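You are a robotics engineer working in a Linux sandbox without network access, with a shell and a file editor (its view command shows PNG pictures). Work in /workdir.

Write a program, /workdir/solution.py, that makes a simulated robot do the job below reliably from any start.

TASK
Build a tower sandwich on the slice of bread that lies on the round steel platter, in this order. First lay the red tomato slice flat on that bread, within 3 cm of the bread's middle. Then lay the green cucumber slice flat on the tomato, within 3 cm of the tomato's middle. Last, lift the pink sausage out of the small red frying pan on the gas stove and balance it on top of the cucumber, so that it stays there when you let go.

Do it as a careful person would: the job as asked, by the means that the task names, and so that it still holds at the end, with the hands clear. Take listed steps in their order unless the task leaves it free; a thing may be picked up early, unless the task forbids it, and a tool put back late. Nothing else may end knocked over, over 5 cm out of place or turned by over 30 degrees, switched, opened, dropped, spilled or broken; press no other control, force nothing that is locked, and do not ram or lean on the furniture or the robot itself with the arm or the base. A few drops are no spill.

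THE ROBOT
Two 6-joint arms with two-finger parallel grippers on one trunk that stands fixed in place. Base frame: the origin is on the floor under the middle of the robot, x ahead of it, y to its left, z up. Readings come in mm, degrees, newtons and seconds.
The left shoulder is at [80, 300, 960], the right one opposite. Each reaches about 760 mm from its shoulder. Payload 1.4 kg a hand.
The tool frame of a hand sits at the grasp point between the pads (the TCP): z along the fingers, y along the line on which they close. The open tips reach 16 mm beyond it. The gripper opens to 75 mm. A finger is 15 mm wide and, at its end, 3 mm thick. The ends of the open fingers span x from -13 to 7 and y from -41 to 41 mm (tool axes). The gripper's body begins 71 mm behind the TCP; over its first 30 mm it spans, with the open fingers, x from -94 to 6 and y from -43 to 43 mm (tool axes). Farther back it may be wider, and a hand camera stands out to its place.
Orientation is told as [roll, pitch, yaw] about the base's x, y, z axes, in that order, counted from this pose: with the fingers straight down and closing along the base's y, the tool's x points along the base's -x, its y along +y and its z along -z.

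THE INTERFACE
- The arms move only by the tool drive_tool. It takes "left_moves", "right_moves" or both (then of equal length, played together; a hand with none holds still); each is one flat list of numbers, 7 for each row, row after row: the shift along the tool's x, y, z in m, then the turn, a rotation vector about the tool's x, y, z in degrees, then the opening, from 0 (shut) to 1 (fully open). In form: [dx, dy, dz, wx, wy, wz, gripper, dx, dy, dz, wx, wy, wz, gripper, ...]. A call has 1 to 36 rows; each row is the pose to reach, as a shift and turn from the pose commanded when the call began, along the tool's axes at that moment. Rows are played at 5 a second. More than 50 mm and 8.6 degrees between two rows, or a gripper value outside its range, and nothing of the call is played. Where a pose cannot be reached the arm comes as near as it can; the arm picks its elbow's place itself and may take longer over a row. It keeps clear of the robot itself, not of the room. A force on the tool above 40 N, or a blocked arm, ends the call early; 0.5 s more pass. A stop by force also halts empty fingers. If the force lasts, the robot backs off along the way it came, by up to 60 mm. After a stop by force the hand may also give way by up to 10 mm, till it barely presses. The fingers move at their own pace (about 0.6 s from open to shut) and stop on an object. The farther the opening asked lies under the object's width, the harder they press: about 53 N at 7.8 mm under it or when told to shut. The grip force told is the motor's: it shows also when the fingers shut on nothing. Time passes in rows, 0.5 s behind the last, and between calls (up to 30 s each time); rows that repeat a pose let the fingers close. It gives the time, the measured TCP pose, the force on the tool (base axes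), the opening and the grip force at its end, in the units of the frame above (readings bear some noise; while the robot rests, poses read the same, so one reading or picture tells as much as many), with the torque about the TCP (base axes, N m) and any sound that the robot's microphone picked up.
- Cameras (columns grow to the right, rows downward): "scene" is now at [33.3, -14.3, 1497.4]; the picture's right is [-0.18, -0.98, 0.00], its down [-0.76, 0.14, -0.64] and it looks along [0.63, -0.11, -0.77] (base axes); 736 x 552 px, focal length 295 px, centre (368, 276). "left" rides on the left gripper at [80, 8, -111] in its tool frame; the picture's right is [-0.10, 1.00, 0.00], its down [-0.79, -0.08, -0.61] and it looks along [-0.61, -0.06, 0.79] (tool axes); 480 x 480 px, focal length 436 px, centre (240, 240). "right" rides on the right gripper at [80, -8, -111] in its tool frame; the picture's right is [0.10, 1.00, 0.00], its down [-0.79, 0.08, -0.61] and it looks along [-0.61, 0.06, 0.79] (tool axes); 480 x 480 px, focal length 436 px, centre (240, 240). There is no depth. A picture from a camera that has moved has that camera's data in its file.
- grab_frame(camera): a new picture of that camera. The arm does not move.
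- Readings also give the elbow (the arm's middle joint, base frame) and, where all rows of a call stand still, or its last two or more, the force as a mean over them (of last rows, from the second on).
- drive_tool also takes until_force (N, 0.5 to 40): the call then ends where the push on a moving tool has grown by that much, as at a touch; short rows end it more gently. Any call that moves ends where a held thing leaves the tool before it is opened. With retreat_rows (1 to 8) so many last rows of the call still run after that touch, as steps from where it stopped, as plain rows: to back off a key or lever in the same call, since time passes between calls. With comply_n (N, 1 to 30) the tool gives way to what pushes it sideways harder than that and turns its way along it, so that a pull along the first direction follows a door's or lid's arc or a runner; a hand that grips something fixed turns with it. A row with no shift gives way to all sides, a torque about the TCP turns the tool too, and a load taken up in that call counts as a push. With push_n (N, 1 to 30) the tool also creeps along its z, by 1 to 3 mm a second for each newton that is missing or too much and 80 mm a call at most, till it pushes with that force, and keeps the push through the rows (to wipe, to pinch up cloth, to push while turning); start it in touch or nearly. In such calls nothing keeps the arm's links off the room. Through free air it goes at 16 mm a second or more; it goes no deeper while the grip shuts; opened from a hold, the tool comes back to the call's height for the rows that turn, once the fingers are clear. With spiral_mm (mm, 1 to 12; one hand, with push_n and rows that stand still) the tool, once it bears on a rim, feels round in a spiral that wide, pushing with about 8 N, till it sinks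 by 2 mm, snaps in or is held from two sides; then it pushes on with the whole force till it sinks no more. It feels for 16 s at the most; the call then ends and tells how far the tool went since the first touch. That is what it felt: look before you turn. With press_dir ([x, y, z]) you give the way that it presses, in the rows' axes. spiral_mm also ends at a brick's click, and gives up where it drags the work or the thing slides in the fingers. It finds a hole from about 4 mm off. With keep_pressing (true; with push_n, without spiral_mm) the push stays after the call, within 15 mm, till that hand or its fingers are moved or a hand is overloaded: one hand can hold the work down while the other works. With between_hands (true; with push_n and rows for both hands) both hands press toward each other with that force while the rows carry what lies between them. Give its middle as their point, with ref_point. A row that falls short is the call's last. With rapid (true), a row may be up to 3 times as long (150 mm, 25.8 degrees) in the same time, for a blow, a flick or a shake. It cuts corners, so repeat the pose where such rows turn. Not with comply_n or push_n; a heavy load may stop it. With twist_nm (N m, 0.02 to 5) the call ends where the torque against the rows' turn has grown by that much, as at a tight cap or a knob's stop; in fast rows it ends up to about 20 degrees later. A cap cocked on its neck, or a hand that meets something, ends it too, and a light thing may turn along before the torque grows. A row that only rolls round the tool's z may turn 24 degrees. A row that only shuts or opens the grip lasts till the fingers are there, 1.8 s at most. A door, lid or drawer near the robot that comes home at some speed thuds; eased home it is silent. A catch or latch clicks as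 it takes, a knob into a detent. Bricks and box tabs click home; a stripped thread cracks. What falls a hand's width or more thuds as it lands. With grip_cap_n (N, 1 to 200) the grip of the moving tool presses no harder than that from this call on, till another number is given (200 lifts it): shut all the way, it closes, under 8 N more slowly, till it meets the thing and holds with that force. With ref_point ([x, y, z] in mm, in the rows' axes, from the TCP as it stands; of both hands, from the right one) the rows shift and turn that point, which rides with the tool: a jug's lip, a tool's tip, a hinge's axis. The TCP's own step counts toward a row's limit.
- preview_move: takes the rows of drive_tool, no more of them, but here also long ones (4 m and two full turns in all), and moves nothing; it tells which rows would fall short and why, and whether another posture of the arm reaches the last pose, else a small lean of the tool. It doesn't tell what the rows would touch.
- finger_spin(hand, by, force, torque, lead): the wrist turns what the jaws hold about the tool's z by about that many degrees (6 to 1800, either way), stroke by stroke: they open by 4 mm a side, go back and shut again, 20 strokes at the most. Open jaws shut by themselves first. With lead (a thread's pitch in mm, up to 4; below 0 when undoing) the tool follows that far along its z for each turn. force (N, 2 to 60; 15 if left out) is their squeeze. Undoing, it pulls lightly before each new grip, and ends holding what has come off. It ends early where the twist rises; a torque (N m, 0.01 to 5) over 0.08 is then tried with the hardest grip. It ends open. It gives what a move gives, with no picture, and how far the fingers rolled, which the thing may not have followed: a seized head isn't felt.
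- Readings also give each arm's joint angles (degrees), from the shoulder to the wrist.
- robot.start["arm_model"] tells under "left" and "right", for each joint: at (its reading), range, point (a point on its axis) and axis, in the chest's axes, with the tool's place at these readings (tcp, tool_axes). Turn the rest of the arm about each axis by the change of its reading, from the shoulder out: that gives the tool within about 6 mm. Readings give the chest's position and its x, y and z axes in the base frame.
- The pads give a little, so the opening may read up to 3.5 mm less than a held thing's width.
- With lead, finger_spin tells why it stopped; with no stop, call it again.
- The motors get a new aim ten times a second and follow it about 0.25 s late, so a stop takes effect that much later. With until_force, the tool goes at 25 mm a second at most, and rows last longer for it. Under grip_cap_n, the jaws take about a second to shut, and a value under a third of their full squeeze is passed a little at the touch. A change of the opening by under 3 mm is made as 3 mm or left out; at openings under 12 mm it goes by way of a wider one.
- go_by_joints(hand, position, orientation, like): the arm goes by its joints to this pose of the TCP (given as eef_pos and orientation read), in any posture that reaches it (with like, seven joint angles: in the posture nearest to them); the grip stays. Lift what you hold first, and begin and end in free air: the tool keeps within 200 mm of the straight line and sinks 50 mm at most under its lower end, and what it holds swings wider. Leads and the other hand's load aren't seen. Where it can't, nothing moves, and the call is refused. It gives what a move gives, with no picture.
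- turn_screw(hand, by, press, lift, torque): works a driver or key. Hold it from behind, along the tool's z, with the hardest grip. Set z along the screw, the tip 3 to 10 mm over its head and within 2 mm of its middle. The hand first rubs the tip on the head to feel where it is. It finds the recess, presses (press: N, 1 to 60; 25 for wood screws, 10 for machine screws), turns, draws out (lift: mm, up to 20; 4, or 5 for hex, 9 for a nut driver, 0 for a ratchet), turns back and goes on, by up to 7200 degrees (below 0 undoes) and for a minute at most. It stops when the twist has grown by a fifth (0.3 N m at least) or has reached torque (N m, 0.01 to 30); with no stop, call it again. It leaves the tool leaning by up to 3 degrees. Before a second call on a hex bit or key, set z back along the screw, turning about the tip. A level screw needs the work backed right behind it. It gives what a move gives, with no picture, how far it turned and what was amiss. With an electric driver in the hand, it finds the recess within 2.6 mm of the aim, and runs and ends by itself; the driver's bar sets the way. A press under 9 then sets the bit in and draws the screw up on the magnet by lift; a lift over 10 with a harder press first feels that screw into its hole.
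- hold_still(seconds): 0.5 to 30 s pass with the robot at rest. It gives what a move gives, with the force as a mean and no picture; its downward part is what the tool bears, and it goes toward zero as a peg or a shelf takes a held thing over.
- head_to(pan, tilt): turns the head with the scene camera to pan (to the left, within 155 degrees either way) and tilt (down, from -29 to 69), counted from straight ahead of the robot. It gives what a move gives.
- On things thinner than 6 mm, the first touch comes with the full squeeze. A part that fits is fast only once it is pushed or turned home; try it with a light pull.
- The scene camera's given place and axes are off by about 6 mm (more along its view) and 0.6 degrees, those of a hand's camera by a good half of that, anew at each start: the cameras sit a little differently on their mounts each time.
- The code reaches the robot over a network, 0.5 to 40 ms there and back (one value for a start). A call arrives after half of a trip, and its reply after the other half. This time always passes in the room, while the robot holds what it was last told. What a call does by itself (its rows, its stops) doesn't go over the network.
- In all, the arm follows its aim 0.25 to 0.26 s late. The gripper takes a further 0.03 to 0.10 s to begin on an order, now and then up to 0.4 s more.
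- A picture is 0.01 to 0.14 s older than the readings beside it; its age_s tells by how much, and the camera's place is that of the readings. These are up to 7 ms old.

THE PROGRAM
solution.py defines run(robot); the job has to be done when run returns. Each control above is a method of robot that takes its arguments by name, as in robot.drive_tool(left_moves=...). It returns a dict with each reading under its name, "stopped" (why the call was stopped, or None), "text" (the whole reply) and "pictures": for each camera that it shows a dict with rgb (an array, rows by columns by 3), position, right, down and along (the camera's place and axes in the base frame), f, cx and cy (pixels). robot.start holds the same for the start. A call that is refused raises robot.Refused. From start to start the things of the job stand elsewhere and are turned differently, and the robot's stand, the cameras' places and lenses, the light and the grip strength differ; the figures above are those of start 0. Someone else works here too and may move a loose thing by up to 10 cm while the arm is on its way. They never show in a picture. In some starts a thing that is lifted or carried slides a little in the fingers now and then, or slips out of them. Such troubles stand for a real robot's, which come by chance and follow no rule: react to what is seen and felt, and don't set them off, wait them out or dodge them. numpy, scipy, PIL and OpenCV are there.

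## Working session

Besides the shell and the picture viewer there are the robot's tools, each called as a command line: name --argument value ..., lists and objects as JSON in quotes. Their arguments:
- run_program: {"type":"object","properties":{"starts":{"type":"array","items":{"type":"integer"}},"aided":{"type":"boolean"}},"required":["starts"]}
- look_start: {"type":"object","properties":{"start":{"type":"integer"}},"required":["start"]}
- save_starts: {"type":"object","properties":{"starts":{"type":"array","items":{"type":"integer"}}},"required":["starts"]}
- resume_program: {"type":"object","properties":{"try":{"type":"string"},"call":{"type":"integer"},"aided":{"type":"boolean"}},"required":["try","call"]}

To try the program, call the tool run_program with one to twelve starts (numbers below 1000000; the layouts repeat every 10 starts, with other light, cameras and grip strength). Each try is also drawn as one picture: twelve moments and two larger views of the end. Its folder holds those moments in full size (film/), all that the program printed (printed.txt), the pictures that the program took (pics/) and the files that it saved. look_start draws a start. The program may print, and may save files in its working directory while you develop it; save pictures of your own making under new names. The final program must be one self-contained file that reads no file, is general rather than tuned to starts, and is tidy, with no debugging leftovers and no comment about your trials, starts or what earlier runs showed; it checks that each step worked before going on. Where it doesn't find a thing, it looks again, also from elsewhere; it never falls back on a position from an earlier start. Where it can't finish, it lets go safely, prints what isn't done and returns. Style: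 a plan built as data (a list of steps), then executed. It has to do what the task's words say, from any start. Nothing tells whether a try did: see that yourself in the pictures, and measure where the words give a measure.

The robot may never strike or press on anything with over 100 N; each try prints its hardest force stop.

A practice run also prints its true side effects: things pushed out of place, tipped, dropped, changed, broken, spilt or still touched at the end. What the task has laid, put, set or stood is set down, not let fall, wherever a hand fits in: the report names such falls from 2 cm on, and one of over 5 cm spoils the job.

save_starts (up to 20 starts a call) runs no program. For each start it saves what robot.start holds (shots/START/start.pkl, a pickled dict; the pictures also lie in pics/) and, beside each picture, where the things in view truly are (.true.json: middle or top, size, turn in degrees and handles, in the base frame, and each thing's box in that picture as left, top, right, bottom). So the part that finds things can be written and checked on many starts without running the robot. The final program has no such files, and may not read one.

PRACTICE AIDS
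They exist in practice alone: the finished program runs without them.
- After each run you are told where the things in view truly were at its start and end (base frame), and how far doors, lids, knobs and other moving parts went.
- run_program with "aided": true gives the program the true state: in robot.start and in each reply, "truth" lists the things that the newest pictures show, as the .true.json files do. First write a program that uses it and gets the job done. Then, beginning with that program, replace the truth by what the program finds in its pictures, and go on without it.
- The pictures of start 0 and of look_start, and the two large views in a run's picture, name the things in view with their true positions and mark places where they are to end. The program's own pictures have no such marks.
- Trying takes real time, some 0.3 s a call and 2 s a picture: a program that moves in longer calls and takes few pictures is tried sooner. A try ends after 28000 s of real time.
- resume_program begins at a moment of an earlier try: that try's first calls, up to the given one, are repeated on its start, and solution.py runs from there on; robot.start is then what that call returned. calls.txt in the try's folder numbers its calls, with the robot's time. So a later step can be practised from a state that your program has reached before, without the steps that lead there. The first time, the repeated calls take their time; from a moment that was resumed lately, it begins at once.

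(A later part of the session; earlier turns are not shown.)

run_program --starts '[471,478,473,475]' --aided true

```text
start 471: the program ran to its end; ended at 194 s after 139 calls; force stops 0; side effects: none; picture: runs/045_start471/film.png
truly, at the start (base frame, mm): slice of tomato middle [452.0, -552.0, 804.0], turned 112.0 degrees; slice of bread middle [468.0, -27.0, 824.0]; slice of cucumber middle [420.0, -220.0, 817.0], turned 180.0 degrees; sausage middle [738.0, -348.0, 903.0]; steel platter middle [468.0, -25.0, 825.0], turned 180.0 degrees; chopping board middle [463.0, -88.0, 807.0], turned 180.0 degrees; drip tray middle [629.0, 46.0, 915.0], turned 180.0 degrees; left press dial middle [611.0, 150.0, 864.0], turned to 0.0 degrees (shut 0.0, open 240.0); right press dial middle [611.0, -115.0, 864.0], turned to 0.0 degrees (shut 0.0, open 240.0); red frying pan middle [651.0, -320.0, 920.0], turned 174.0 degrees
truly, at the end (base frame, mm): slice of tomato middle [497.0, -44.0, 835.0], turned -67.0 degrees; slice of bread middle [471.0, -25.0, 824.0]; slice of cucumber middle [420.0, -220.0, 817.0], turned 180.0 degrees; sausage middle [738.0, -348.0, 903.0]; steel platter middle [468.0, -25.0, 825.0], turned 180.0 degrees; chopping board middle [463.0, -88.0, 807.0], turned 180.0 degrees; right press dial middle [611.0, -115.0, 864.0], turned to 0.0 degrees (shut 0.0, open 240.0); drip tray middle [629.0, 46.0, 915.0], turned 180.0 degrees; left press dial middle [611.0, 150.0, 864.0], turned to 0.0 degrees (shut 0.0, open 240.0); slice of bread middle [719.0, 113.0, 966.0]; slice of bread middle [719.0, 113.0, 979.0]; slice of bread middle [719.0, 114.0, 991.0]; slice of bread middle [718.0, 113.0, 1004.0]; red frying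 pan middle [651.0, -320.0, 920.0], turned 174.0 degrees; right press lid middle [820.0, -78.0, 1058.0], turned to 20.5 degrees (shut 0.0, open 42.0); left press lid middle [817.0, 166.0, 1051.0], turned to 17.5 degrees (shut 0.0, open 42.0)
truly, parts that move: left press dial turns from 0 (shut) to 240 (open) degrees: 0 at the start, 0 to 0 on the way, 0 at the end; right press dial turns from 0 (shut) to 240 (open) degrees: 0 at the start, 0 to 0 on the way, 0 at the end; left press lid turns from 0 (shut) to 42 (open) degrees: 17.5 at the start, 17.5 to 17.5 on the way, 17.5 at the end; stove knob turns from 0 (shut) to 150 (open) degrees: 0 at the start, 0 to 0 on the way, 0 at the end; cartridge lever slides from 0 (shut) to 30 (open) mm: 30 at the start, 30 to 30 on the way, 30 at the end; griddle dial turns from 0 (shut) to 240 (open) degrees: 0 at the start, 0 to 0 on the way, 0 at the end; cartridge cover turns from 0 (shut) to 92 (open) degrees: -0 at the start, -0 to -0 on the way, -0 at the end; right press lid turns from 0 (shut) to 42 (open) degrees: 20.5 at the start, 20.5 to 20.5 on the way, 20.5 at the end
FAULT 471 [('near', 275.0)] /workdir/runs/045_start471
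Trouble with the tomato slice: the tomato slice is not in its place on the bread.
Trouble with the tomato slice: the fingers did not close on the tomato slice.
Trouble with the tomato slice: the arm has no clear way to its goal.
Trouble with the tomato slice: the arm has no clear way to its goal.
Trouble with the tomato slice: the arm has no clear way to its goal.
Trouble with the tomato slice: the arm has no clear way to its goal.
Trouble with the tomato slice: the arm has no clear way to its goal.
Trouble with the tomato slice: the arm has no clear way to its goal.
Trouble with the tomato slice: the arm has no clear way to its goal.
Trouble with the tomato slice: the arm has no clear way to its goal.
Trouble with the tomato slice: the arm has no clear way to its goal.
Trouble with the tomato slice: the arm has no clear way to its goal.
Trouble with the tomato slice: the arm has no clear way to its goal.
Trouble with the tomato slice: the arm has no clear way to its goal.
Trouble with the tomato slice: the arm has no clear way to its goal.
Not done: the tomato slice does not lie on the bread.
Not done: the cucumber slice does not lie on the tomato slice.
Not done: the sausage does not lie on the cucumber slice.

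start 478: the program ran to its end; ended at 221 s after 156 calls; force stops 0; side effects: none; picture: runs/045_start478/film.png
truly, at the start (base frame, mm): slice of tomato middle [224.0, -364.0, 804.0], turned 73.0 degrees; slice of bread middle [318.0, 23.0, 824.0]; slice of cucumber middle [270.0, -170.0, 817.0], turned 180.0 degrees; sausage middle [588.0, -298.0, 903.0]; steel platter middle [318.0, 25.0, 825.0], turned 180.0 degrees; chopping board middle [313.0, -38.0, 807.0], turned 180.0 degrees; drip tray middle [479.0, 96.0, 915.0], turned 180.0 degrees; red frying pan middle [501.0, -270.0, 920.0], turned 174.0 degrees; right press dial middle [461.0, -65.0, 864.0], turned to 0.0 degrees (shut 0.0, open 240.0); left press dial middle [461.0, 200.0, 864.0], turned to 0.0 degrees (shut 0.0, open 240.0); gas stove middle [601.0, -379.0, 844.0], turned 180.0 degrees; stove knob middle [454.0, -525.0, 846.0], turned to 0.0 degrees (shut 0.0, open 150.0); drink jug middle [302.0, -630.0, 883.0], turned 180.0 degrees; right press lid middle [670.0, -28.0, 1058.0], turned to 20.5 degrees (shut 0.0, open 42.0); cartridge cover middle [600.0, -521.0, 883.0], turned to -0.0 degrees (shut 0.0, open 92.0); left press lid middle [667.0, 216.0, 1051.0], turned to 17.5 degrees (shut 0.0, open 42.0)
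truly, at the end (base frame, mm): slice of tomato middle [317.0, 21.0, 834.0], turned 56.0 degrees; slice of bread middle [318.0, 23.0, 824.0]; slice of cucumber middle [317.0, 22.0, 841.0], turned -69.0 degrees; sausage middle [319.0, 22.0, 854.0]; jug lid middle [302.0, -630.0, 980.0], turned 180.0 degrees; drink jug middle [302.0, -630.0, 883.0], turned 180.0 degrees; griddle dial middle [403.0, -745.0, 925.0], turned to 0.0 degrees (shut 0.0, open 240.0); stove knob middle [454.0, -525.0, 846.0], turned to 0.0 degrees (shut 0.0, open 150.0); steel dish middle [307.0, -805.0, 825.0], turned -160.0 degrees; steel dish middle [308.0, -805.0, 816.0], turned 180.0 degrees; slice of bread middle [512.0, 587.0, 810.0]; cartridge lever middle [455.0, -457.0, 828.0], slid to 30.0 (shut 0.0, open 30.0); milk pan middle [435.0, -710.0, 1077.0], turned -176.0 degrees; right counter drawer middle [354.0, 697.0, 676.0], slid to 0.0 (shut 0.0, open 380.0)
truly, parts that move: right press dial turns from 0 (shut) to 240 (open) degrees: 0 at the start, 0 to 0 on the way, 0 at the end; left press dial turns from 0 (shut) to 240 (open) degrees: 0 at the start, 0 to 0 on the way, 0 at the end; stove knob turns from 0 (shut) to 150 (open) degrees: 0 at the start, 0 to 0 on the way, 0 at the end; right press lid turns from 0 (shut) to 42 (open) degrees: 20.5 at the start, 20.5 to 20.5 on the way, 20.5 at the end; cartridge cover turns from 0 (shut) to 92 (open) degrees: -0 at the start, -0 to -0 on the way, -0 at the end; left press lid turns from 0 (shut) to 42 (open) degrees: 17.5 at the start, 17.5 to 17.5 on the way, 17.5 at the end; right counter drawer slides from 0 (shut) to 380 (open) mm: 0 at the start, 0 to 0 on the way, 0 at the end; griddle dial turns from 0 (shut) to 240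 (open) degrees: 0 at the start, 0 to 0 on the way, 0 at the end
FAULT 478 [('near', 290.0)] /workdir/runs/045_start478
The tomato slice lies on the bread.
The cucumber slice lies on the tomato slice.
The sausage lies on the cucumber slice.

start 473: the program ran to its end; ended at 534 s after 342 calls; force stops 0; side effects: none; picture: runs/045_start473/film.png
truly, at the start (base frame, mm): slice of tomato middle [360.0, -377.0, 804.0], turned 162.0 degrees; slice of bread middle [368.0, -27.0, 824.0]; slice of cucumber middle [320.0, -220.0, 817.0], turned 180.0 degrees; sausage middle [638.0, -348.0, 903.0]; chopping board middle [363.0, -88.0, 807.0], turned 180.0 degrees; left press dial middle [511.0, 150.0, 864.0], turned to 0.0 degrees (shut 0.0, open 240.0); right press dial middle [511.0, -115.0, 864.0], turned to 0.0 degrees (shut 0.0, open 240.0); steel platter middle [368.0, -25.0, 825.0], turned 180.0 degrees; red frying pan middle [551.0, -320.0, 920.0], turned 174.0 degrees; drip tray middle [529.0, 46.0, 915.0], turned 180.0 degrees; slice of bread middle [618.0, 113.0, 1004.0]; slice of bread middle [619.0, 114.0, 991.0]; slice of bread middle [619.0, 113.0, 979.0]; slice of bread middle [619.0, 113.0, 966.0]; slice of bread middle [562.0, 537.0, 810.0]; stove knob middle [504.0, -575.0, 846.0], turned to 0.0 degrees (shut 0.0, open 150.0)
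truly, at the end (base frame, mm): slice of tomato middle [362.0, -48.0, 834.0], turned -88.0 degrees; slice of bread middle [363.0, -37.0, 824.0]; slice of cucumber middle [367.0, -44.0, 841.0], turned 177.0 degrees; sausage middle [366.0, -40.0, 855.0]; jug lid middle [352.0, -680.0, 980.0], turned 180.0 degrees; drink jug middle [352.0, -680.0, 883.0], turned 180.0 degrees; right counter drawer middle [404.0, 647.0, 676.0], slid to 0.0 (shut 0.0, open 380.0)
truly, parts that move: left press dial turns from 0 (shut) to 240 (open) degrees: 0 at the start, 0 to 0 on the way, 0 at the end; right press dial turns from 0 (shut) to 240 (open) degrees: 0 at the start, 0 to 0 on the way, 0 at the end; stove knob turns from 0 (shut) to 150 (open) degrees: 0 at the start, 0 to 0 on the way, 0 at the end; right counter drawer slides from 0 (shut) to 380 (open) mm: 0 at the start, 0 to 0 on the way, 0 at the end; left press lid turns from 0 (shut) to 42 (open) degrees: 17.5 at the start, 17.5 to 17.5 on the way, 17.5 at the end; cartridge lever slides from 0 (shut) to 30 (open) mm: 30 at the start, 30 to 30 on the way, 30 at the end; right press lid turns from 0 (shut) to 42 (open) degrees: 20.5 at the start, 20.5 to 20.5 on the way, 20.5 at the end; cartridge cover turns from 0 (shut) to 92 (open) degrees: -0 at the start, -0 to -0 on the way, -0 at the end
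FAULT 473 [('drop', 'sau', 0.12), ('drop', 'cuc', 0.3)] /workdir/runs/045_start473
The tomato slice lies on the bread.
Trouble with the cucumber slice: fake: the held thing left the tool.
Trouble with the cucumber slice: the fingers did not close on the cucumber slice.
The cucumber slice lies on the tomato slice.
Trouble with the sausage: fake: the held thing left the tool.
Trouble with the sausage: the hand has no way to take the sausage where it lies.
Trouble with the sausage: the hand has no way to take the sausage where it lies.
Trouble with the sausage: the hand has no way to take the sausage where it lies.
Trouble with the sausage: the hand has no way to take the sausage where it lies.
Trouble with the sausage: the sausage is no longer under the hand.
The sausage lies on the cucumber slice.

start 475: the program ran to its end; ended at 518 s after 385 calls; force stops 0; side effects: none; picture: runs/045_start475/film.png
truly, at the start (base frame, mm): slice of tomato middle [412.0, -505.0, 804.0], turned -79.0 degrees; slice of bread middle [468.0, -27.0, 824.0]; slice of cucumber middle [420.0, -220.0, 817.0], turned 180.0 degrees; sausage middle [738.0, -348.0, 903.0]; steel platter middle [468.0, -25.0, 825.0], turned 180.0 degrees; jug lid middle [452.0, -680.0, 980.0], turned 180.0 degrees; chopping board middle [463.0, -88.0, 807.0], turned 180.0 degrees; drink jug middle [452.0, -680.0, 883.0], turned 180.0 degrees; drip tray middle [629.0, 46.0, 915.0], turned 180.0 degrees; right press dial middle [611.0, -115.0, 864.0], turned to 0.0 degrees (shut 0.0, open 240.0); stove knob middle [604.0, -575.0, 846.0], turned to 0.0 degrees (shut 0.0, open 150.0); cartridge lever middle [605.0, -507.0, 828.0], slid to 30.0 (shut 0.0, open 30.0)
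truly, at the end (base frame, mm): slice of tomato middle [472.0, -10.0, 834.0], turned -6.0 degrees; slice of bread middle [472.0, -23.0, 824.0]; slice of cucumber middle [473.0, -9.0, 841.0], turned -155.0 degrees; sausage middle [469.0, -12.0, 855.0]; jug lid middle [452.0, -680.0, 980.0], turned 180.0 degrees; drink jug middle [452.0, -680.0, 883.0], turned 180.0 degrees
truly, parts that move: right press dial turns from 0 (shut) to 240 (open) degrees: 0 at the start, 0 to 0 on the way, 0 at the end; stove knob turns from 0 (shut) to 150 (open) degrees: 0 at the start, 0 to 0 on the way, 0 at the end; cartridge lever slides from 0 (shut) to 30 (open) mm: 30 at the start, 30 to 30 on the way, 30 at the end; left press dial turns from 0 (shut) to 240 (open) degrees: 0 at the start, 0 to 0 on the way, 0 at the end; left press lid turns from 0 (shut) to 42 (open) degrees: 17.5 at the start, 17.5 to 17.5 on the way, 17.5 at the end; right press lid turns from 0 (shut) to 42 (open) degrees: 20.5 at the start, 20.5 to 20.5 on the way, 20.5 at the end; cartridge cover turns from 0 (shut) to 92 (open) degrees: -0 at the start, -0 to -0 on the way, -0 at the end
FAULT 475 [('drop', 'tom', 0.55), ('drop', 'sau', 0.9)] /workdir/runs/045_start475
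Trouble with the tomato slice: fake: the held thing left the tool.
The tomato slice lies on the bread.
The cucumber slice lies on the tomato slice.
Trouble with the sausage: fake: the held thing left the tool.
The sausage lies on the cucumber slice.
Trouble with the cucumber slice: the fingers did not close on the sausage.
The cucumber slice lies on the tomato slice.
The sausage lies on the cucumber slice.
```

```bash
cd /workdir/dev; grep -v "^  #" ../runs/045_start471/debug.txt | sed -n '14,90p' | sed "s/\.0,/,/g; s/\.0\]/]/g; s/  */ /g" | cut -c1-190; grep "^  #" ../runs/045_start471/debug.txt | tail -22 | head -10| cut -c1-150; grep -c "other arm" ../runs/045*/debug.txt
```

```text
#10 pic right
sight tomato slice [ 451.7 -548.6 805.9] y-2 m0.92 err[-0.3 3.4 1.9]
GRIP [ 450.5 -544.7 819.1 -72.4 33. 0. ]
DOWN [ 450.7 -545.2 815. -72.6 33.9 0.2] off [ 0.2 -0.5 -4.1] press 1.0 tip 797.7 {'tom': [452, -552, 804]}
PINCH tom True 52.6 1.2 moved [-1. -1. 0.]
PATH 34 zmax 1028.0
#32 pic left
GAUGE tom side gap42 m0.6/1.0 this [-0.5 -3.8 1.8] all [-0.3 -3.7 1.9]
#33 pic right
GAUGE tom above gap42 m1.0/1.0 this [4.3 6.8 1.5] all [ 2.7 -1.1 3.1]
DOWN [470.5 -31.1 863.7 105.6 33.9 -0.1] off [ 1. 0.7 -0.1] press 0.0 tip 846.5 {'tom': [470, -24, 852], 'bre': [468, -27, 824]}
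#40 pic left
GAUGE tom side gap18 m0.6/1.0 this [ 0.2 -3.6 0.4] all [ 3. -1.8 1.7]
#41 pic right
GAUGE tom above gap18 m1.0/0.7 this [ 7.5 -127.6 -3.1] all [-27.3 -17.7 -6.1]
DOWN [491.6 -54.8 855.4 105.5 33.7 0.6] off [-1.3 0.8 0.3] press 0.0 tip 837.9 {'tom': [489, -46, 844], 'bre': [468, -27, 824]}
#45 pic left
GAUGE tom side gap9 m0.7/1.0 this [ 2.4 -3.1 1.1] all [-24.8 -15.8 -6.2]
#46 pic right
GAUGE tom above gap9 m1.0/0.8 this [37.9 31.1 -2.9] all [15.3 2.4 7. ]
DOWN [464.5 -24.3 861.7 105.8 34.2 0.8] off [ 0.3 -2.6 -6.2] press 0.0 tip 844.1 {'tom': [463, -16, 850], 'bre': [468, -27, 824]}
#48 pic left
GAUGE tom side gap16 m0.7/1.0 this [ 1.1 -2.5 1.9] all [13.6 2.8 7.3]
#49 pic right
GAUGE tom above gap16 m1.0/0.7 this [ -3.9 -116.7 -0.9] all [-28. -15.7 -6. ]
DOWN [492.4 -57.8 847.3 105. 34.1 -1.2] off [ 0.2 0.2 -0.4] press 0.0 tip 829.6 {'tom': [491, -49, 836], 'bre': [468, -27, 824]}
VIEW [479.1 -67.5 895.3 105.1 20. 0. ]
PATH 6 zmax 895.0
#66 pic right
sight bread None
sight tomato slice [484.8 -53.5 836.4] y2 m1.00 err[-3.2 -2.5 1.4]
VIEW [485.7 -65.1 895.3 115.1 20. 0. ]
PATH 5 zmax 895.0
#68 pic right
sight bread [458.8 -31.4 831.3] y170 m0.78 err[-7.2 -3.4 7.3]
sight tomato slice [484.1 -55.1 836.2] y1 m1.00 err[-3.9 -4.1 1.2]
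OFFSET tom 35 true 32 dz 11 m 1.0 0.8
INSPECT tomato slice False {'tom': [488, -51, 835], 'bre': [466, -28, 824]}
PATH 21 zmax 1020.0
#74 pic scene
recognise tomato slice [487.7 -56.7 834. ] y-2 m0.73 err[-0.3 -5.7 -1. ]
recognise cucumber slice [ 418. -228. 810.] y5 m1.00 err[-2. -8. -7.]
recognise sausage [ 732. -358.1 902.5] y138 m1.00 err[ -6. -10.1 -0.5]
recognise jug [ 434.6 -676. 849.4] y23 m0.89 err
VIEW [374.5 -88.2 922.3 34. 30. 0. ]
PATH 31 zmax 1021.0
#77 pic right
sight bread [471.9 -13.1 809.2] y138 m0.61 err[ 5.9 14.9 -14.8]
sight tomato slice [492.2 -59.7 832.4] y-1 m0.51 err[ 4.2 -8.7 -2.6]
OFFSET tom 58 true 32 dz 11 m 0.5 0.6
INSPECT tomato slice False {'tom': [488, -51, 835], 'bre': [466, -28, 824]}
VIEW [467.5 -73.5 904.7 29.1 10. 0. ]
PATH 8 zmax 922.0
#80 pic right
sight tomato slice [487.1 -58.1 843.2] y7 m1.00 err[-0.9 -7.1 8.2]
GRIP [483.5 -60.1 856.5 29.5 33. 0. ]
PATH 7 zmax 909.0
#82 pic right
sight tomato slice [484.4 -55.2 838.8] y-1 m1.00 err[-3.6 -4.2 3.8]
GRIP [480.8 -57.2 852. 30. 33. 0. ]
DOWN [479.8 -57.7 848.4 30.1 33.8 0. ] off [-1. -0.5 -0.8] press 0.0 tip 831.2 {'tom': [488, -51, 835], 'bre': [466, -28, 824]}
PINCH tom False 47.5 0.4 moved [ 9. 7. -1.]
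PATH 18 zmax 1020.0
#109 pic scene
recognise tomato slice [497.9 -50.4 834. ] y-3 m1.00 err[ 0.9 -6.4 -1. ]
recognise cucumber slice [ 417.8 -228. 810. ] y6 m1.00 err[-2.2 -8. -7. ]
recognise sausage [ 732. -358.2 902.5] y139 m1.00 err[ -6. -10.2 -0.5]
recognise jug [ 435. -676.6 849.4] y15 m0.92 err
VIEW [473.2 -64.4 906.3 29.7 10. 0. ]
PATH 35 zmax 1021.0
#113 pic right
sight tomato slice [495.3 -49.3 843.4] y1 m1.00 err[-1.7 -5.3 8.4]
GRIP [493.2 -55.2 855.9 69.9 42. 0. ]
path TROUBLE the arm has no clear way to its goal
path TROUBLE the arm has no clear way to its goal
path TROUBLE the arm has no clear way to its goal
path TROUBLE the arm has no clear way to its goal
  #118 t165 at [474.3 -65.9 910.1  29.6  10.6   0. ] lag [ 1.1 -1.5  3.8] w 74.5 F [-4.8, -4.0, -1.8] 0.1
  #119 t166 at [474.3 -65.9 910.1  29.6  10.6   0. ] lag [ 1.1 -1.5  3.8] w 74.5 F [-5.8, -2.9, -0.9] 0.0
  #120 t168 at [474.2 -65.8 910.1  29.6  10.6   0. ] lag [ 1.  -1.4  3.8] w 74.5 F [-4.3, -2.2, -0.7] 0.1
  #121 t169 at [474.2 -65.8 910.1  29.6  10.6   0. ] lag [ 1.  -1.4  3.8] w 74.5 F [-3.9, -2.1, -0.9] 0.0
  #122 t171 at [474.3 -65.7 910.   29.6  10.6   0. ] lag [ 1.1 -1.3  3.7] w 74.5 F [-4.1, -2.4, -0.6] 0.0
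  #123 t172 at [474.3 -65.7 910.   29.6  10.6   0. ] lag [ 1.1 -1.3  3.7] w 74.5 F [-4.2, -1.8, -0.5] 0.1
  #124 t173 at [474.3 -65.7 910.   29.6  10.6   0. ] lag [ 1.1 -1.3  3.7] w 74.5 F [-3.5, -1.6, 0.2] 0.0
  #125 t174 at [474.3 -65.7 910.   29.6  10.6   0. ] lag [ 1.1 -1.3  3.7] w 74.5 F [-3.7, -2.0, -0.2] 0.1
  #126 t176 at [474.3 -65.7 909.9  29.6  10.6   0. ] lag [ 1.1 -1.3  3.6] w 74.5 F [-3.6, -2.0, -0.3] 0.0
  #127 t177 at [474.3 -65.7 909.9  29.6  10.6   0. ] lag [ 1.1 -1.3  3.6] w 74.5 F [-3.6, -1.5, -0.2] 0.0
../runs/045_start471/debug.txt:0
../runs/045_start473/debug.txt:0
../runs/045_start475/debug.txt:0
../runs/045_start478/debug.txt:0
```

```bash
cd /workdir/dev; python pics.py ../runs/045_start471 3 400 33 41 49 2>&1 | tail -2; cat pics.py | head -20
```

```text
# usage: pics.py run_dir out cols size n1 n2 ...   (call numbers as in debug.txt; a-b = range)
import sys,pickle,numpy as np
from PIL import Image,ImageDraw
def get(run,sel):
    L=pickle.load(open(f'/workdir/runs/{run}/log.pkl','rb'))[1:]; out=[]
    for r in L:
        if r['call']=='grab_frame' and any(a<=r['n']<=b for a,b in sel):
            for c,p in r['pictures'].items(): out.append((f"{run[-9:]} #{r['n']}",p['rgb']))
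    return out
def sheet(items,cols,size,out='/workdir/view/a.png'):
    S=Image.new('RGB',(size*cols,size*((len(items)+cols-1)//cols)))
    for k,(t,a) in enumerate(items):
        im=Image.fromarray(a); im=im.resize((size,size*im.height//im.width)); ImageDraw.Draw(im).text((3,3),t,fill=(255,255,0)); S.paste(im,(k%cols*size,k//cols*size))
    S.save(out)
if __name__=='__main__':
    sel=[(int(x.split('-')[0]),int(x.split('-')[-1])) for x in sys.argv[4:]]
    sheet(get(sys.argv[1],sel),int(sys.argv[2]),int(sys.argv[3]))
```

View /workdir/view/a.png

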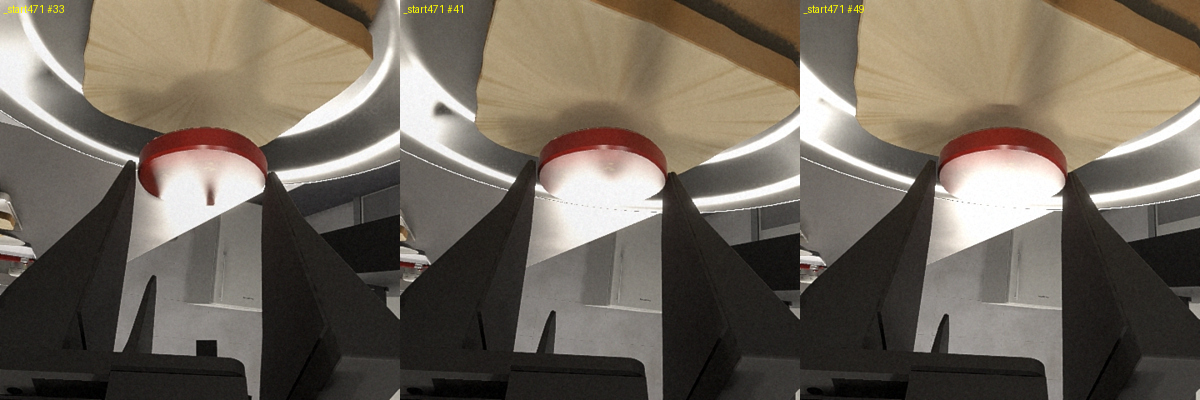

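```bash
cd /workdir/dev; ls; wc -l p*.py; cat p1_things.py p2_vision.py
```

```text
a1.py
a2.py
above.py
base.py
build.sh
cal.py
cal2.py
cal3.py
col.py
creep.py
data.py
dent.py
desc.py
e1.py
e2.py
e3.py
e4.py
e5.py
e6.py
ev.py
faults.py
grips.py
grips2.py
harness.py
k1.py
k2.py
lag.py
m1.py
m2.py
m3.py
m4.py
m5.py
mk5.sh
mkf.sh
mkset.py
moved.py
near.py
off.py
old1
old2
p1_things.py
p2_bak.txt
p2_new.txt
p2_vision.py
p3_arm.py
p4_kitchen.py
p5_cook.py
pics.py
pin.py
rel.py
rel2.py
rep.py
res.py
roll.py
roll2.py
roll3.py
sheet.py
shifts.py
show.py
show_fit.py
show_side.py
side.py
slip.py
slip2.py
t_bread.py
t_bread2.py
t_bread3.py
t_cuc.py
t_depth.py
t_depth2.py
t_far.py
t_fit.py
t_gauge.py
t_guess.py
t_layer.py
t_move.py
t_plan.py
t_rim.py
t_sat.py
t_scene.py
t_scene2.py
t_side.py
t_size.py
tilt.py
tr.py
tr2.py
v1.py
v2.py
  138 p1_things.py
  252 p2_vision.py
  216 p3_arm.py
  166 p4_kitchen.py
  519 p5_cook.py
   17 pics.py
   21 pin.py
 1329 total
"""Builds a tower sandwich: tomato on the bread, cucumber on the tomato, sausage on the cucumber.

The head camera tells roughly where things are. The right hand's camera guides that hand to a thing,
and the fingertips find the surface under it by touch. Over the sandwich the two hand cameras, one
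from above and one from the side, line the load up; it is let go without pressing, and then checked.

Lengths are in mm, angles in degrees, places in the base frame. A hand pose is the array
[x, y, z, yaw, tilt, lean]: with the last three at zero the fingers point down; tilt swings them
ahead, lean lifts one finger above the other.
"""
from contextlib import suppress
from dataclasses import dataclass, replace

import cv2
import numpy as np
from scipy.optimize import least_squares
from scipy.spatial.transform import Rotation

UP = np.array([0.0, 0.0, 1.0])


# ---------------------------------------------------------------- the things and the plan

@dataclass(frozen=True)
class Kind:
    """A thing's colour and shape: a flat core of half sides `core`, grown by `radius`.

    The fingers hold it, without harm, at the opening `pinched`. A `pale` thing is told from its
    dimmer mirror image in the steel by its brightness.
    """
    name: str
    hue: tuple
    saturation: float
    radius: float
    height: float
    core: tuple = (0.0, 0.0)
    pinched: float = 0.0
    rolls: bool = False
    pale: bool = False

    @property
    def width(self):
        return 2 * (self.radius + self.core[1])

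    @property
    def half_length(self):
        return self.radius + self.core[0]

    def surface(self):
        """Points on the thing's outside, about its middle."""
        rings = [(1.0, -1.0), (1.0, 1.0)]
        if self.rolls:
            rings = [(np.cos(a), np.sin(a)) for a in np.linspace(-1.5, 1.5, 11)]
        around = heading(np.arange(4, 360, 8))
        return np.vstack([around * self.radius * spread + np.sign(around) * [*self.core, 0]
                          + UP * rise * self.height / 2 for spread, rise in rings])


BREAD = Kind("bread", (31, 66), 0.08, 23.5, 2.0, core=(30.3, 30.3), pale=True)
TOMATO = Kind("tomato slice", (0, 13), 0.27, 27.8, 8.0, pinched=54.0)
CUCUMBER = Kind("cucumber slice", (58, 150), 0.11, 20.0, 6.0, pinched=39.9)
SAUSAGE = Kind("sausage", (10.5, 25), 0.2, 9.5, 19.0, core=(30.5, 0.0), pinched=15.8, rolls=True)
JUG = Kind("jug", (-15, 4), 0.25, 32.0, 85.0)
FOOD = (BREAD, TOMATO, CUCUMBER, SAUSAGE)


@dataclass(frozen=True)
class Step:
    """Lay `thing` on `base`, with its middle at most `tolerance` from the middle of the base.

    It is let go `gap` above its base, so that the fingers do not press on the layers beneath.
    Once it lies right, later steps may nudge it up to `NUDGED_TOLERANCE` from that middle.
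    """
    thing: Kind
    base: Kind
    tolerance: float
    gap: float


PLAN = [
    Step(TOMATO, BREAD, tolerance=22.0, gap=7.5),
    Step(CUCUMBER, TOMATO, tolerance=16.0, gap=6.0),
    Step(SAUSAGE, CUCUMBER, tolerance=15.0, gap=5.5),
]
NUDGED_TOLERANCE = 24.0

# Nominal sizes of the kitchenware; they give first guesses and room to keep, no more.
WORKTOP = 800.0
BOARD_TOP, BREAD_TOP = WORKTOP + 14, WORKTOP + 30
PLATTER_RIM, PLATTER_RADIUS = WORKTOP + 37, 112.0
STOVE_TOP, GRILL_TOP, BACK_ROW_TOP = WORKTOP + 70, WORKTOP + 150, WORKTOP + 330
PAN_FLOOR, PAN_RIM, PAN_RADIUS = WORKTOP + 93, WORKTOP + 130, 95.0
HANDLE_HEIGHT, HANDLE_END = WORKTOP + 137, 245.0
JUG_TOP, JUG_RADIUS = WORKTOP + 200, 60.0

HOVER_GAP, LOOKING_GAP, RETURN_GAP = 34.0, 15.0, 4.0
STEEPEST_HOVER_VIEW = 42.0
DISTANT_VIEW_DOUBT = 28.0
MOST_TRIES = 15


class Trouble(Exception):
    """A part of a step did not work; the step may be tried again."""


def lying_on(kind):
    """The kinds that the plan lays over this one."""
    return [step.thing for index, step in enumerate(PLAN) if kind in [earlier.base for earlier in PLAN[:index + 1]]]


def stack_height(kind):
    """Height of the top of this kind in the finished sandwich."""
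    return BREAD_TOP + sum(layer.height for layer in FOOD[1:FOOD.index(kind) + 1])


def heading(yaw):
    """Level unit vector(s) of the given yaw."""
    angle = np.radians(yaw)
    return np.stack([np.cos(angle), np.sin(angle), np.zeros_like(angle)], axis=-1)


def bearing(vector):
    return np.degrees(np.arctan2(vector[..., 1], vector[..., 0]))


def wrap(angle, period=360):
    return (angle + period / 2) % period - period / 2


def apart(a, b):
    """Level distance of two places."""
    return float(np.hypot(a[0] - b[0], a[1] - b[1]))


def grid(*axes):
    """Every combination of the given values, as one flat array for each axis."""
    return [values.ravel() for values in np.meshgrid(*axes)]


# ---------------------------------------------------------------- seeing

SLANT, FRINGE = 3.0, 0.4
PALE_LEVELS, CRUST_SATURATION = (0.45, 0.65, 0.8, 0.93), 0.35


@dataclass
class Sighting:
    """Where a thing was seen.

    `match` is the share of its outline that fits, `merit` also counts the colour inside and round
    it, and `spread` is the covariance of its middle as the camera sees it.
    """
    kind: Kind
    middle: np.ndarray
    yaw: float = 0.0
    match: float = 1.0
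    spread: np.ndarray = None
    merit: float = 1.0

    @property
    def top(self):
        return self.middle[2] + self.kind.height / 2

    @property
    def foot(self):
        return self.middle[2] - self.kind.height / 2


def blobs_of(mask, area, zone):
    """The mask's patches of roughly this area; those that lie in `zone` are also offered as one."""
    count, labels, stats, _ = cv2.connectedComponentsWithStats(mask)
    blobs = [labels == k for k in range(1, count) if 0.04 < stats[k, cv2.CC_STAT_AREA] / area < 12]
    parts = [blob for blob in blobs if (blob & zone).sum() > 0.5 * blob.sum()]
    return blobs + [np.any(parts, axis=0)] * (len(parts) > 1)


class View:
    """A white-balanced picture with its camera. `hidden` marks pixels that may hide a thing."""
    DIRECTIONS = heading(np.arange(0, 360, 10))[:, :2].T

    def __init__(self, picture):
        self.origin = np.array(picture["position"], float)
        self.axes = np.array([picture["right"], picture["down"], picture["along"]], float)
        self.focal = picture["f"]
        self.centre = np.array([picture["cx"], picture["cy"]]) - 0.5
        rgb = cv2.GaussianBlur(picture["rgb"].astype(np.float32), (0, 0), 0.7)
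        self.grey = rgb.mean(axis=2)
        self.washed_out = rgb.min(axis=2) > 232
        hsv = cv2.cvtColor(rgb / self.colour_cast(rgb) / 255, cv2.COLOR_RGB2HSV)
        self.hue, self.saturation, self.value = wrap(hsv[..., 0]), hsv[..., 1], hsv[..., 2]
        self.hidden = np.ones(self.grey.shape, np.uint8)
        self.hidden[1:-1, 1:-1] = 0

    @staticmethod
    def colour_cast(rgb):
        """The colour that the many grey surfaces have in this picture."""
        pixels = rgb[::3, ::3].reshape(-1, 3)
        pixels = pixels[(pixels.min(axis=1) > 45) & (pixels.max(axis=1) < 245)]
        tints = pixels / pixels.mean(axis=1, keepdims=True)
        cast = np.ones(3, np.float32)
        for tolerance in (0.13, 0.08, 0.05):
            near = np.abs(tints - cast).max(axis=1) < tolerance
            if near.sum() > 50:
                cast = np.median(tints[near], axis=0)
        return cast

    def project(self, points):
        local = (points - self.origin) @ self.axes.T
        return self.centre + self.focal * local[..., :2] / np.maximum(local[..., 2:], 1.0)

    def ray(self, pixel):
        return np.append((pixel - self.centre) / self.focal, 1.0) @ self.axes

    def at_height(self, seen, height):
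        """The sighting, slid along its line of sight to this height."""
        ray = seen.middle - self.origin
        return replace(seen, middle=self.origin + ray * (height - self.origin[2]) / ray[2])

    def scale_at(self, place):
        """Pixels per mm at this place."""
        return self.focal / np.linalg.norm(place - self.origin)

    def sample(self, image, points):
        u, v = np.moveaxis(np.rint(self.project(points)).astype(int), -1, 0)
        return image[np.clip(v, 0, image.shape[0] - 1), np.clip(u, 0, image.shape[1] - 1)]

    def shadow_of(self, points):
        """Mask of the pixels that the convex hull of these points covers."""
        mask = np.zeros_like(self.hidden)
        corners = np.clip(np.rint(self.project(points)), -5000, 5000).astype(np.int32)
        return cv2.fillConvexPoly(mask, cv2.convexHull(corners), 1)

    def coloured(self, kind, scale, dimmest=0.0):
        """Mask of the kind's colour, rid of fringes; `scale` is in pixels per mm."""
        mask = ((self.hue > kind.hue[0]) & (self.hue < kind.hue[1]) & ~self.washed_out
                & (self.saturation * np.minimum(2 * self.value, 1) > kind.saturation))
        fringe = np.clip(1.2 * scale, 1, 3)
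        if kind.pale:
            glare = (self.grey > 225) & (dimmest > PALE_LEVELS[0])
            mask = (mask | glare) & (self.value > dimmest) & (self.saturation < CRUST_SATURATION)
            mask, fringe = cv2.blur(np.float32(mask), (2 * int(2 * scale) + 1,) * 2) > 0.45, 5 * scale
        brush = cv2.getStructuringElement(cv2.MORPH_ELLIPSE, (2 * int(fringe) + 1,) * 2)
        return cv2.morphologyEx(mask.astype(np.uint8), cv2.MORPH_OPEN, brush)

    def shows_traces_of(self, expected):
        """Whether some of the colour of a mostly hidden thing shows where it should lie."""
        zone = self.shadow_of(expected.middle + 1.3 * expected.kind.surface()) > 0
        return (self.coloured(expected.kind, self.scale_at(expected.middle)) & zone).sum() > 0.02 * zone.sum()

    def find(self, kind, guess, slack, within, cover=(), least=0.5):
        """Things of this kind at most `within` from `guess`, the best match first.

        `slack` tells how sure the guess is, sideways and in height. Kinds in `cover` may hide
        a part of the thing. At least the share `least` of its outline has to match.
        """
        scale = self.scale_at(guess)
        masks = [self.coloured(kind, scale, level) for level in (PALE_LEVELS if kind.pale else [0])]
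        hidden = self.hidden.copy()
        for other in cover:
            hidden |= self.coloured(other, scale) & (1 - masks[0])
        hidden = cv2.dilate(hidden, np.ones((2 * int(1.5 * scale) + 3,) * 2, np.uint8))
        area = kind.width * kind.half_length * scale ** 2
        zone = self.shadow_of(guess + kind.surface() * 1.5) > 0
        coloured = np.any(masks, axis=0)
        found = [self.fit(kind, blob, coloured, hidden, guess, slack)
                 for mask in masks for blob in blobs_of(mask, area, zone)]
        found = [seen for seen in found
                 if seen and seen.match >= least and apart(seen.middle, guess) <= within]
        return sorted(found, key=lambda seen: -seen.merit)

    def fit(self, kind, blob, coloured, hidden, guess, slack):
        """Places the kind's shape so that it reaches as far as the blob in every direction.

        Besides place and yaw, a small slant of the thing and a fringe round the blob are fitted.
        """
        pixels = np.argwhere(blob)[:, ::-1]
        extent = pixels @ self.DIRECTIONS
        outermost = pixels[extent.argmax(axis=0)]
        visible = hidden[outermost[:, 1], outermost[:, 0]] == 0
        if visible.mean() < 0.3:
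            return None
        reach = extent.max(axis=0)[visible] + 0.3
        size = np.ptp(extent, axis=0).max()
        noise = 0.45 + 0.008 * size
        surface = kind.surface()
        expected = np.array([*guess, 0, 0, 0, 0])
        leeway = np.array([slack[0] / 3, slack[0] / 3, slack[1] / 3, np.inf, SLANT, SLANT, FRINGE])

        def turn(state):
            return Rotation.from_euler("zxy", state[3:6], degrees=True)

        def shape(state, growth=1.0):
            return state[:3] + turn(state).apply(surface * growth)

        def misfit(state):
            outline = (self.project(shape(state)) @ self.DIRECTIONS[:, visible]).max(axis=0)
            return (outline + state[6] - reach) / noise

        def residuals(state):
            gaps = misfit(state)
            return np.append(np.sign(gaps) * np.sqrt(np.log1p(gaps ** 2)), (state - expected) / leeway)

        ray = self.ray((pixels.min(axis=0) + pixels.max(axis=0)) / 2)
        depths = [2 * kind.half_length * self.focal / size, (guess - self.origin) @ self.axes[2]]
        if ray[2] * (guess[2] - self.origin[2]) > 0:
            depths.append((guess[2] - self.origin[2]) / ray[2])
        yaws = np.arange(0, 180, 15) if kind.core[0] else [0]
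        starts = [np.array([*self.origin + depth * ray, yaw, 0, 0, 0]) for depth in depths for yaw in yaws]
        start = min(starts, key=lambda state: np.sum(residuals(state) ** 2))
        state = start + least_squares(lambda change: residuals(start + change), 0 * start, max_nfev=40).x
        inside = self.shadow_of(shape(state)) > hidden
        around = (self.shadow_of(shape(state, 1.3)) > hidden) & ~inside
        if not (inside.any() and around.any()) or (blob | self.washed_out)[inside].mean() < 0.35:
            return None
        match = np.sum(np.abs(misfit(state)) < 2.2) / max(visible.sum(), 0.65 * len(visible))
        merit = match * (coloured[inside].mean() - coloured[around].mean())
        doubt = (0.03 + 4 / size) * (state[:3] - self.origin)
        spread = np.outer(doubt, doubt) + np.eye(3) * (0.025 * kind.half_length / max(match, 0.1) ** 2) ** 2
        return Sighting(kind, state[:3], state[3], match, spread, merit)

    def find_held(self, expected, within):
        """Finds a thing in the hand, whose distance and yaw are known; dark fingers may hide parts of it.

        Its shape, dipped by several angles, is slid across the picture by up to `within`.
        """
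        kind, scale = expected.kind, self.scale_at(expected.middle)
        evidence = np.where(self.coloured(kind, scale), 1.0, -1.0 * (self.value > 0.36) * ~self.washed_out)
        centre, reach = self.project(expected.middle), int(within * scale)
        best_score, shift = 0.2, None
        for dip in range(-8, 17, 4):
            turn = Rotation.from_euler("yz", [dip, expected.yaw], degrees=True)
            shape = self.shadow_of(expected.middle + turn.apply(kind.surface()))
            if not shape.any():
                continue
            zone = cv2.dilate(shape, np.ones((2 * int(3 * scale) + 1,) * 2, np.uint8))
            left, top, width, height = cv2.boundingRect(zone)
            pattern = (1.5 * shape - 0.5 * zone)[top:top + height, left:left + width]
            window = np.pad(evidence, reach)[top:top + height + 2 * reach, left:left + width + 2 * reach]
            scores = cv2.matchTemplate(np.float32(window), np.float32(pattern), cv2.TM_CCORR) / np.abs(pattern).sum()
            _, score, _, corner = cv2.minMaxLoc(cv2.GaussianBlur(scores, (0, 0), scale))
            if score > best_score:
                best_score, shift = score, np.array(corner) - reach
        if shift is None:
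            return None
        ray = self.ray(centre + shift)
        middle = self.origin + ray / np.linalg.norm(ray) * self.focal / scale
        return replace(expected, middle=middle, match=best_score, spread=np.eye(3) * 1.5 ** 2)

    def find_rim(self, near, height, radius, within):
        """Middle and contrast of the level circle with the clearest edge all the way round."""
        steps = np.arange(-within, within + 1, 4.0)
        middles = np.array([[near[0] + x, near[1] + y, height] for x in steps for y in steps
                            if np.hypot(x, y) <= within])
        around = heading(np.arange(0, 360, 6))
        rings = np.array([self.sample(self.grey, middles[:, None] + (radius + offset) * around)
                          for offset in (-5, -2.5, 0, 2.5, 5)])
        contrast = np.quantile(np.ptp(rings, axis=0) / rings.max(axis=0).clip(20), 0.2, axis=1)
        return middles[contrast.argmax()], contrast.max()

    def find_handle(self, pan):
        """Yaw of the red handle that leaves this pan, and the share of it that is red."""
        yaws = np.arange(0, 360, 1.0)
        along = np.linspace(PAN_RADIUS + 30, HANDLE_END - 10, 14)[:, None]
        points = [pan[0], pan[1], HANDLE_HEIGHT] + along * heading(yaws)[:, None]
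        red = (self.hue > -20) & (self.hue < 5) & (self.saturation > 0.45)
        share = self.sample(red, points).mean(axis=1)
        best = share >= 0.9 * share.max()
        return bearing(heading(yaws[best]).mean(axis=0)), share.max()


class Gauge:
    """Joins what the cameras tell of the hand position at which the load rests on its base.

    Each reading compares the two things within one picture, so that the errors of that camera's
    own place drop out. A camera's newest reading replaces its last.
    """

    def __init__(self, guess):
        self.readings = {"guess": (guess, np.diag([20.0, 20.0, 10.0]) ** 2)}

    def note(self, camera, hand, held, base):
        way = base.middle - held.middle + UP * (base.kind.height + held.kind.height) / 2
        spread = held.spread + base.spread + np.eye(3) * (0.05 * (held.middle[2] - base.middle[2])) ** 2
        self.readings[camera] = hand[:3] + way, spread

    def position(self):
        places, spreads = map(np.array, zip(*self.readings.values()))
        weights = np.linalg.inv(spreads)
        return np.linalg.solve(weights.sum(axis=0), np.einsum("nij,nj->i", weights, places))
```

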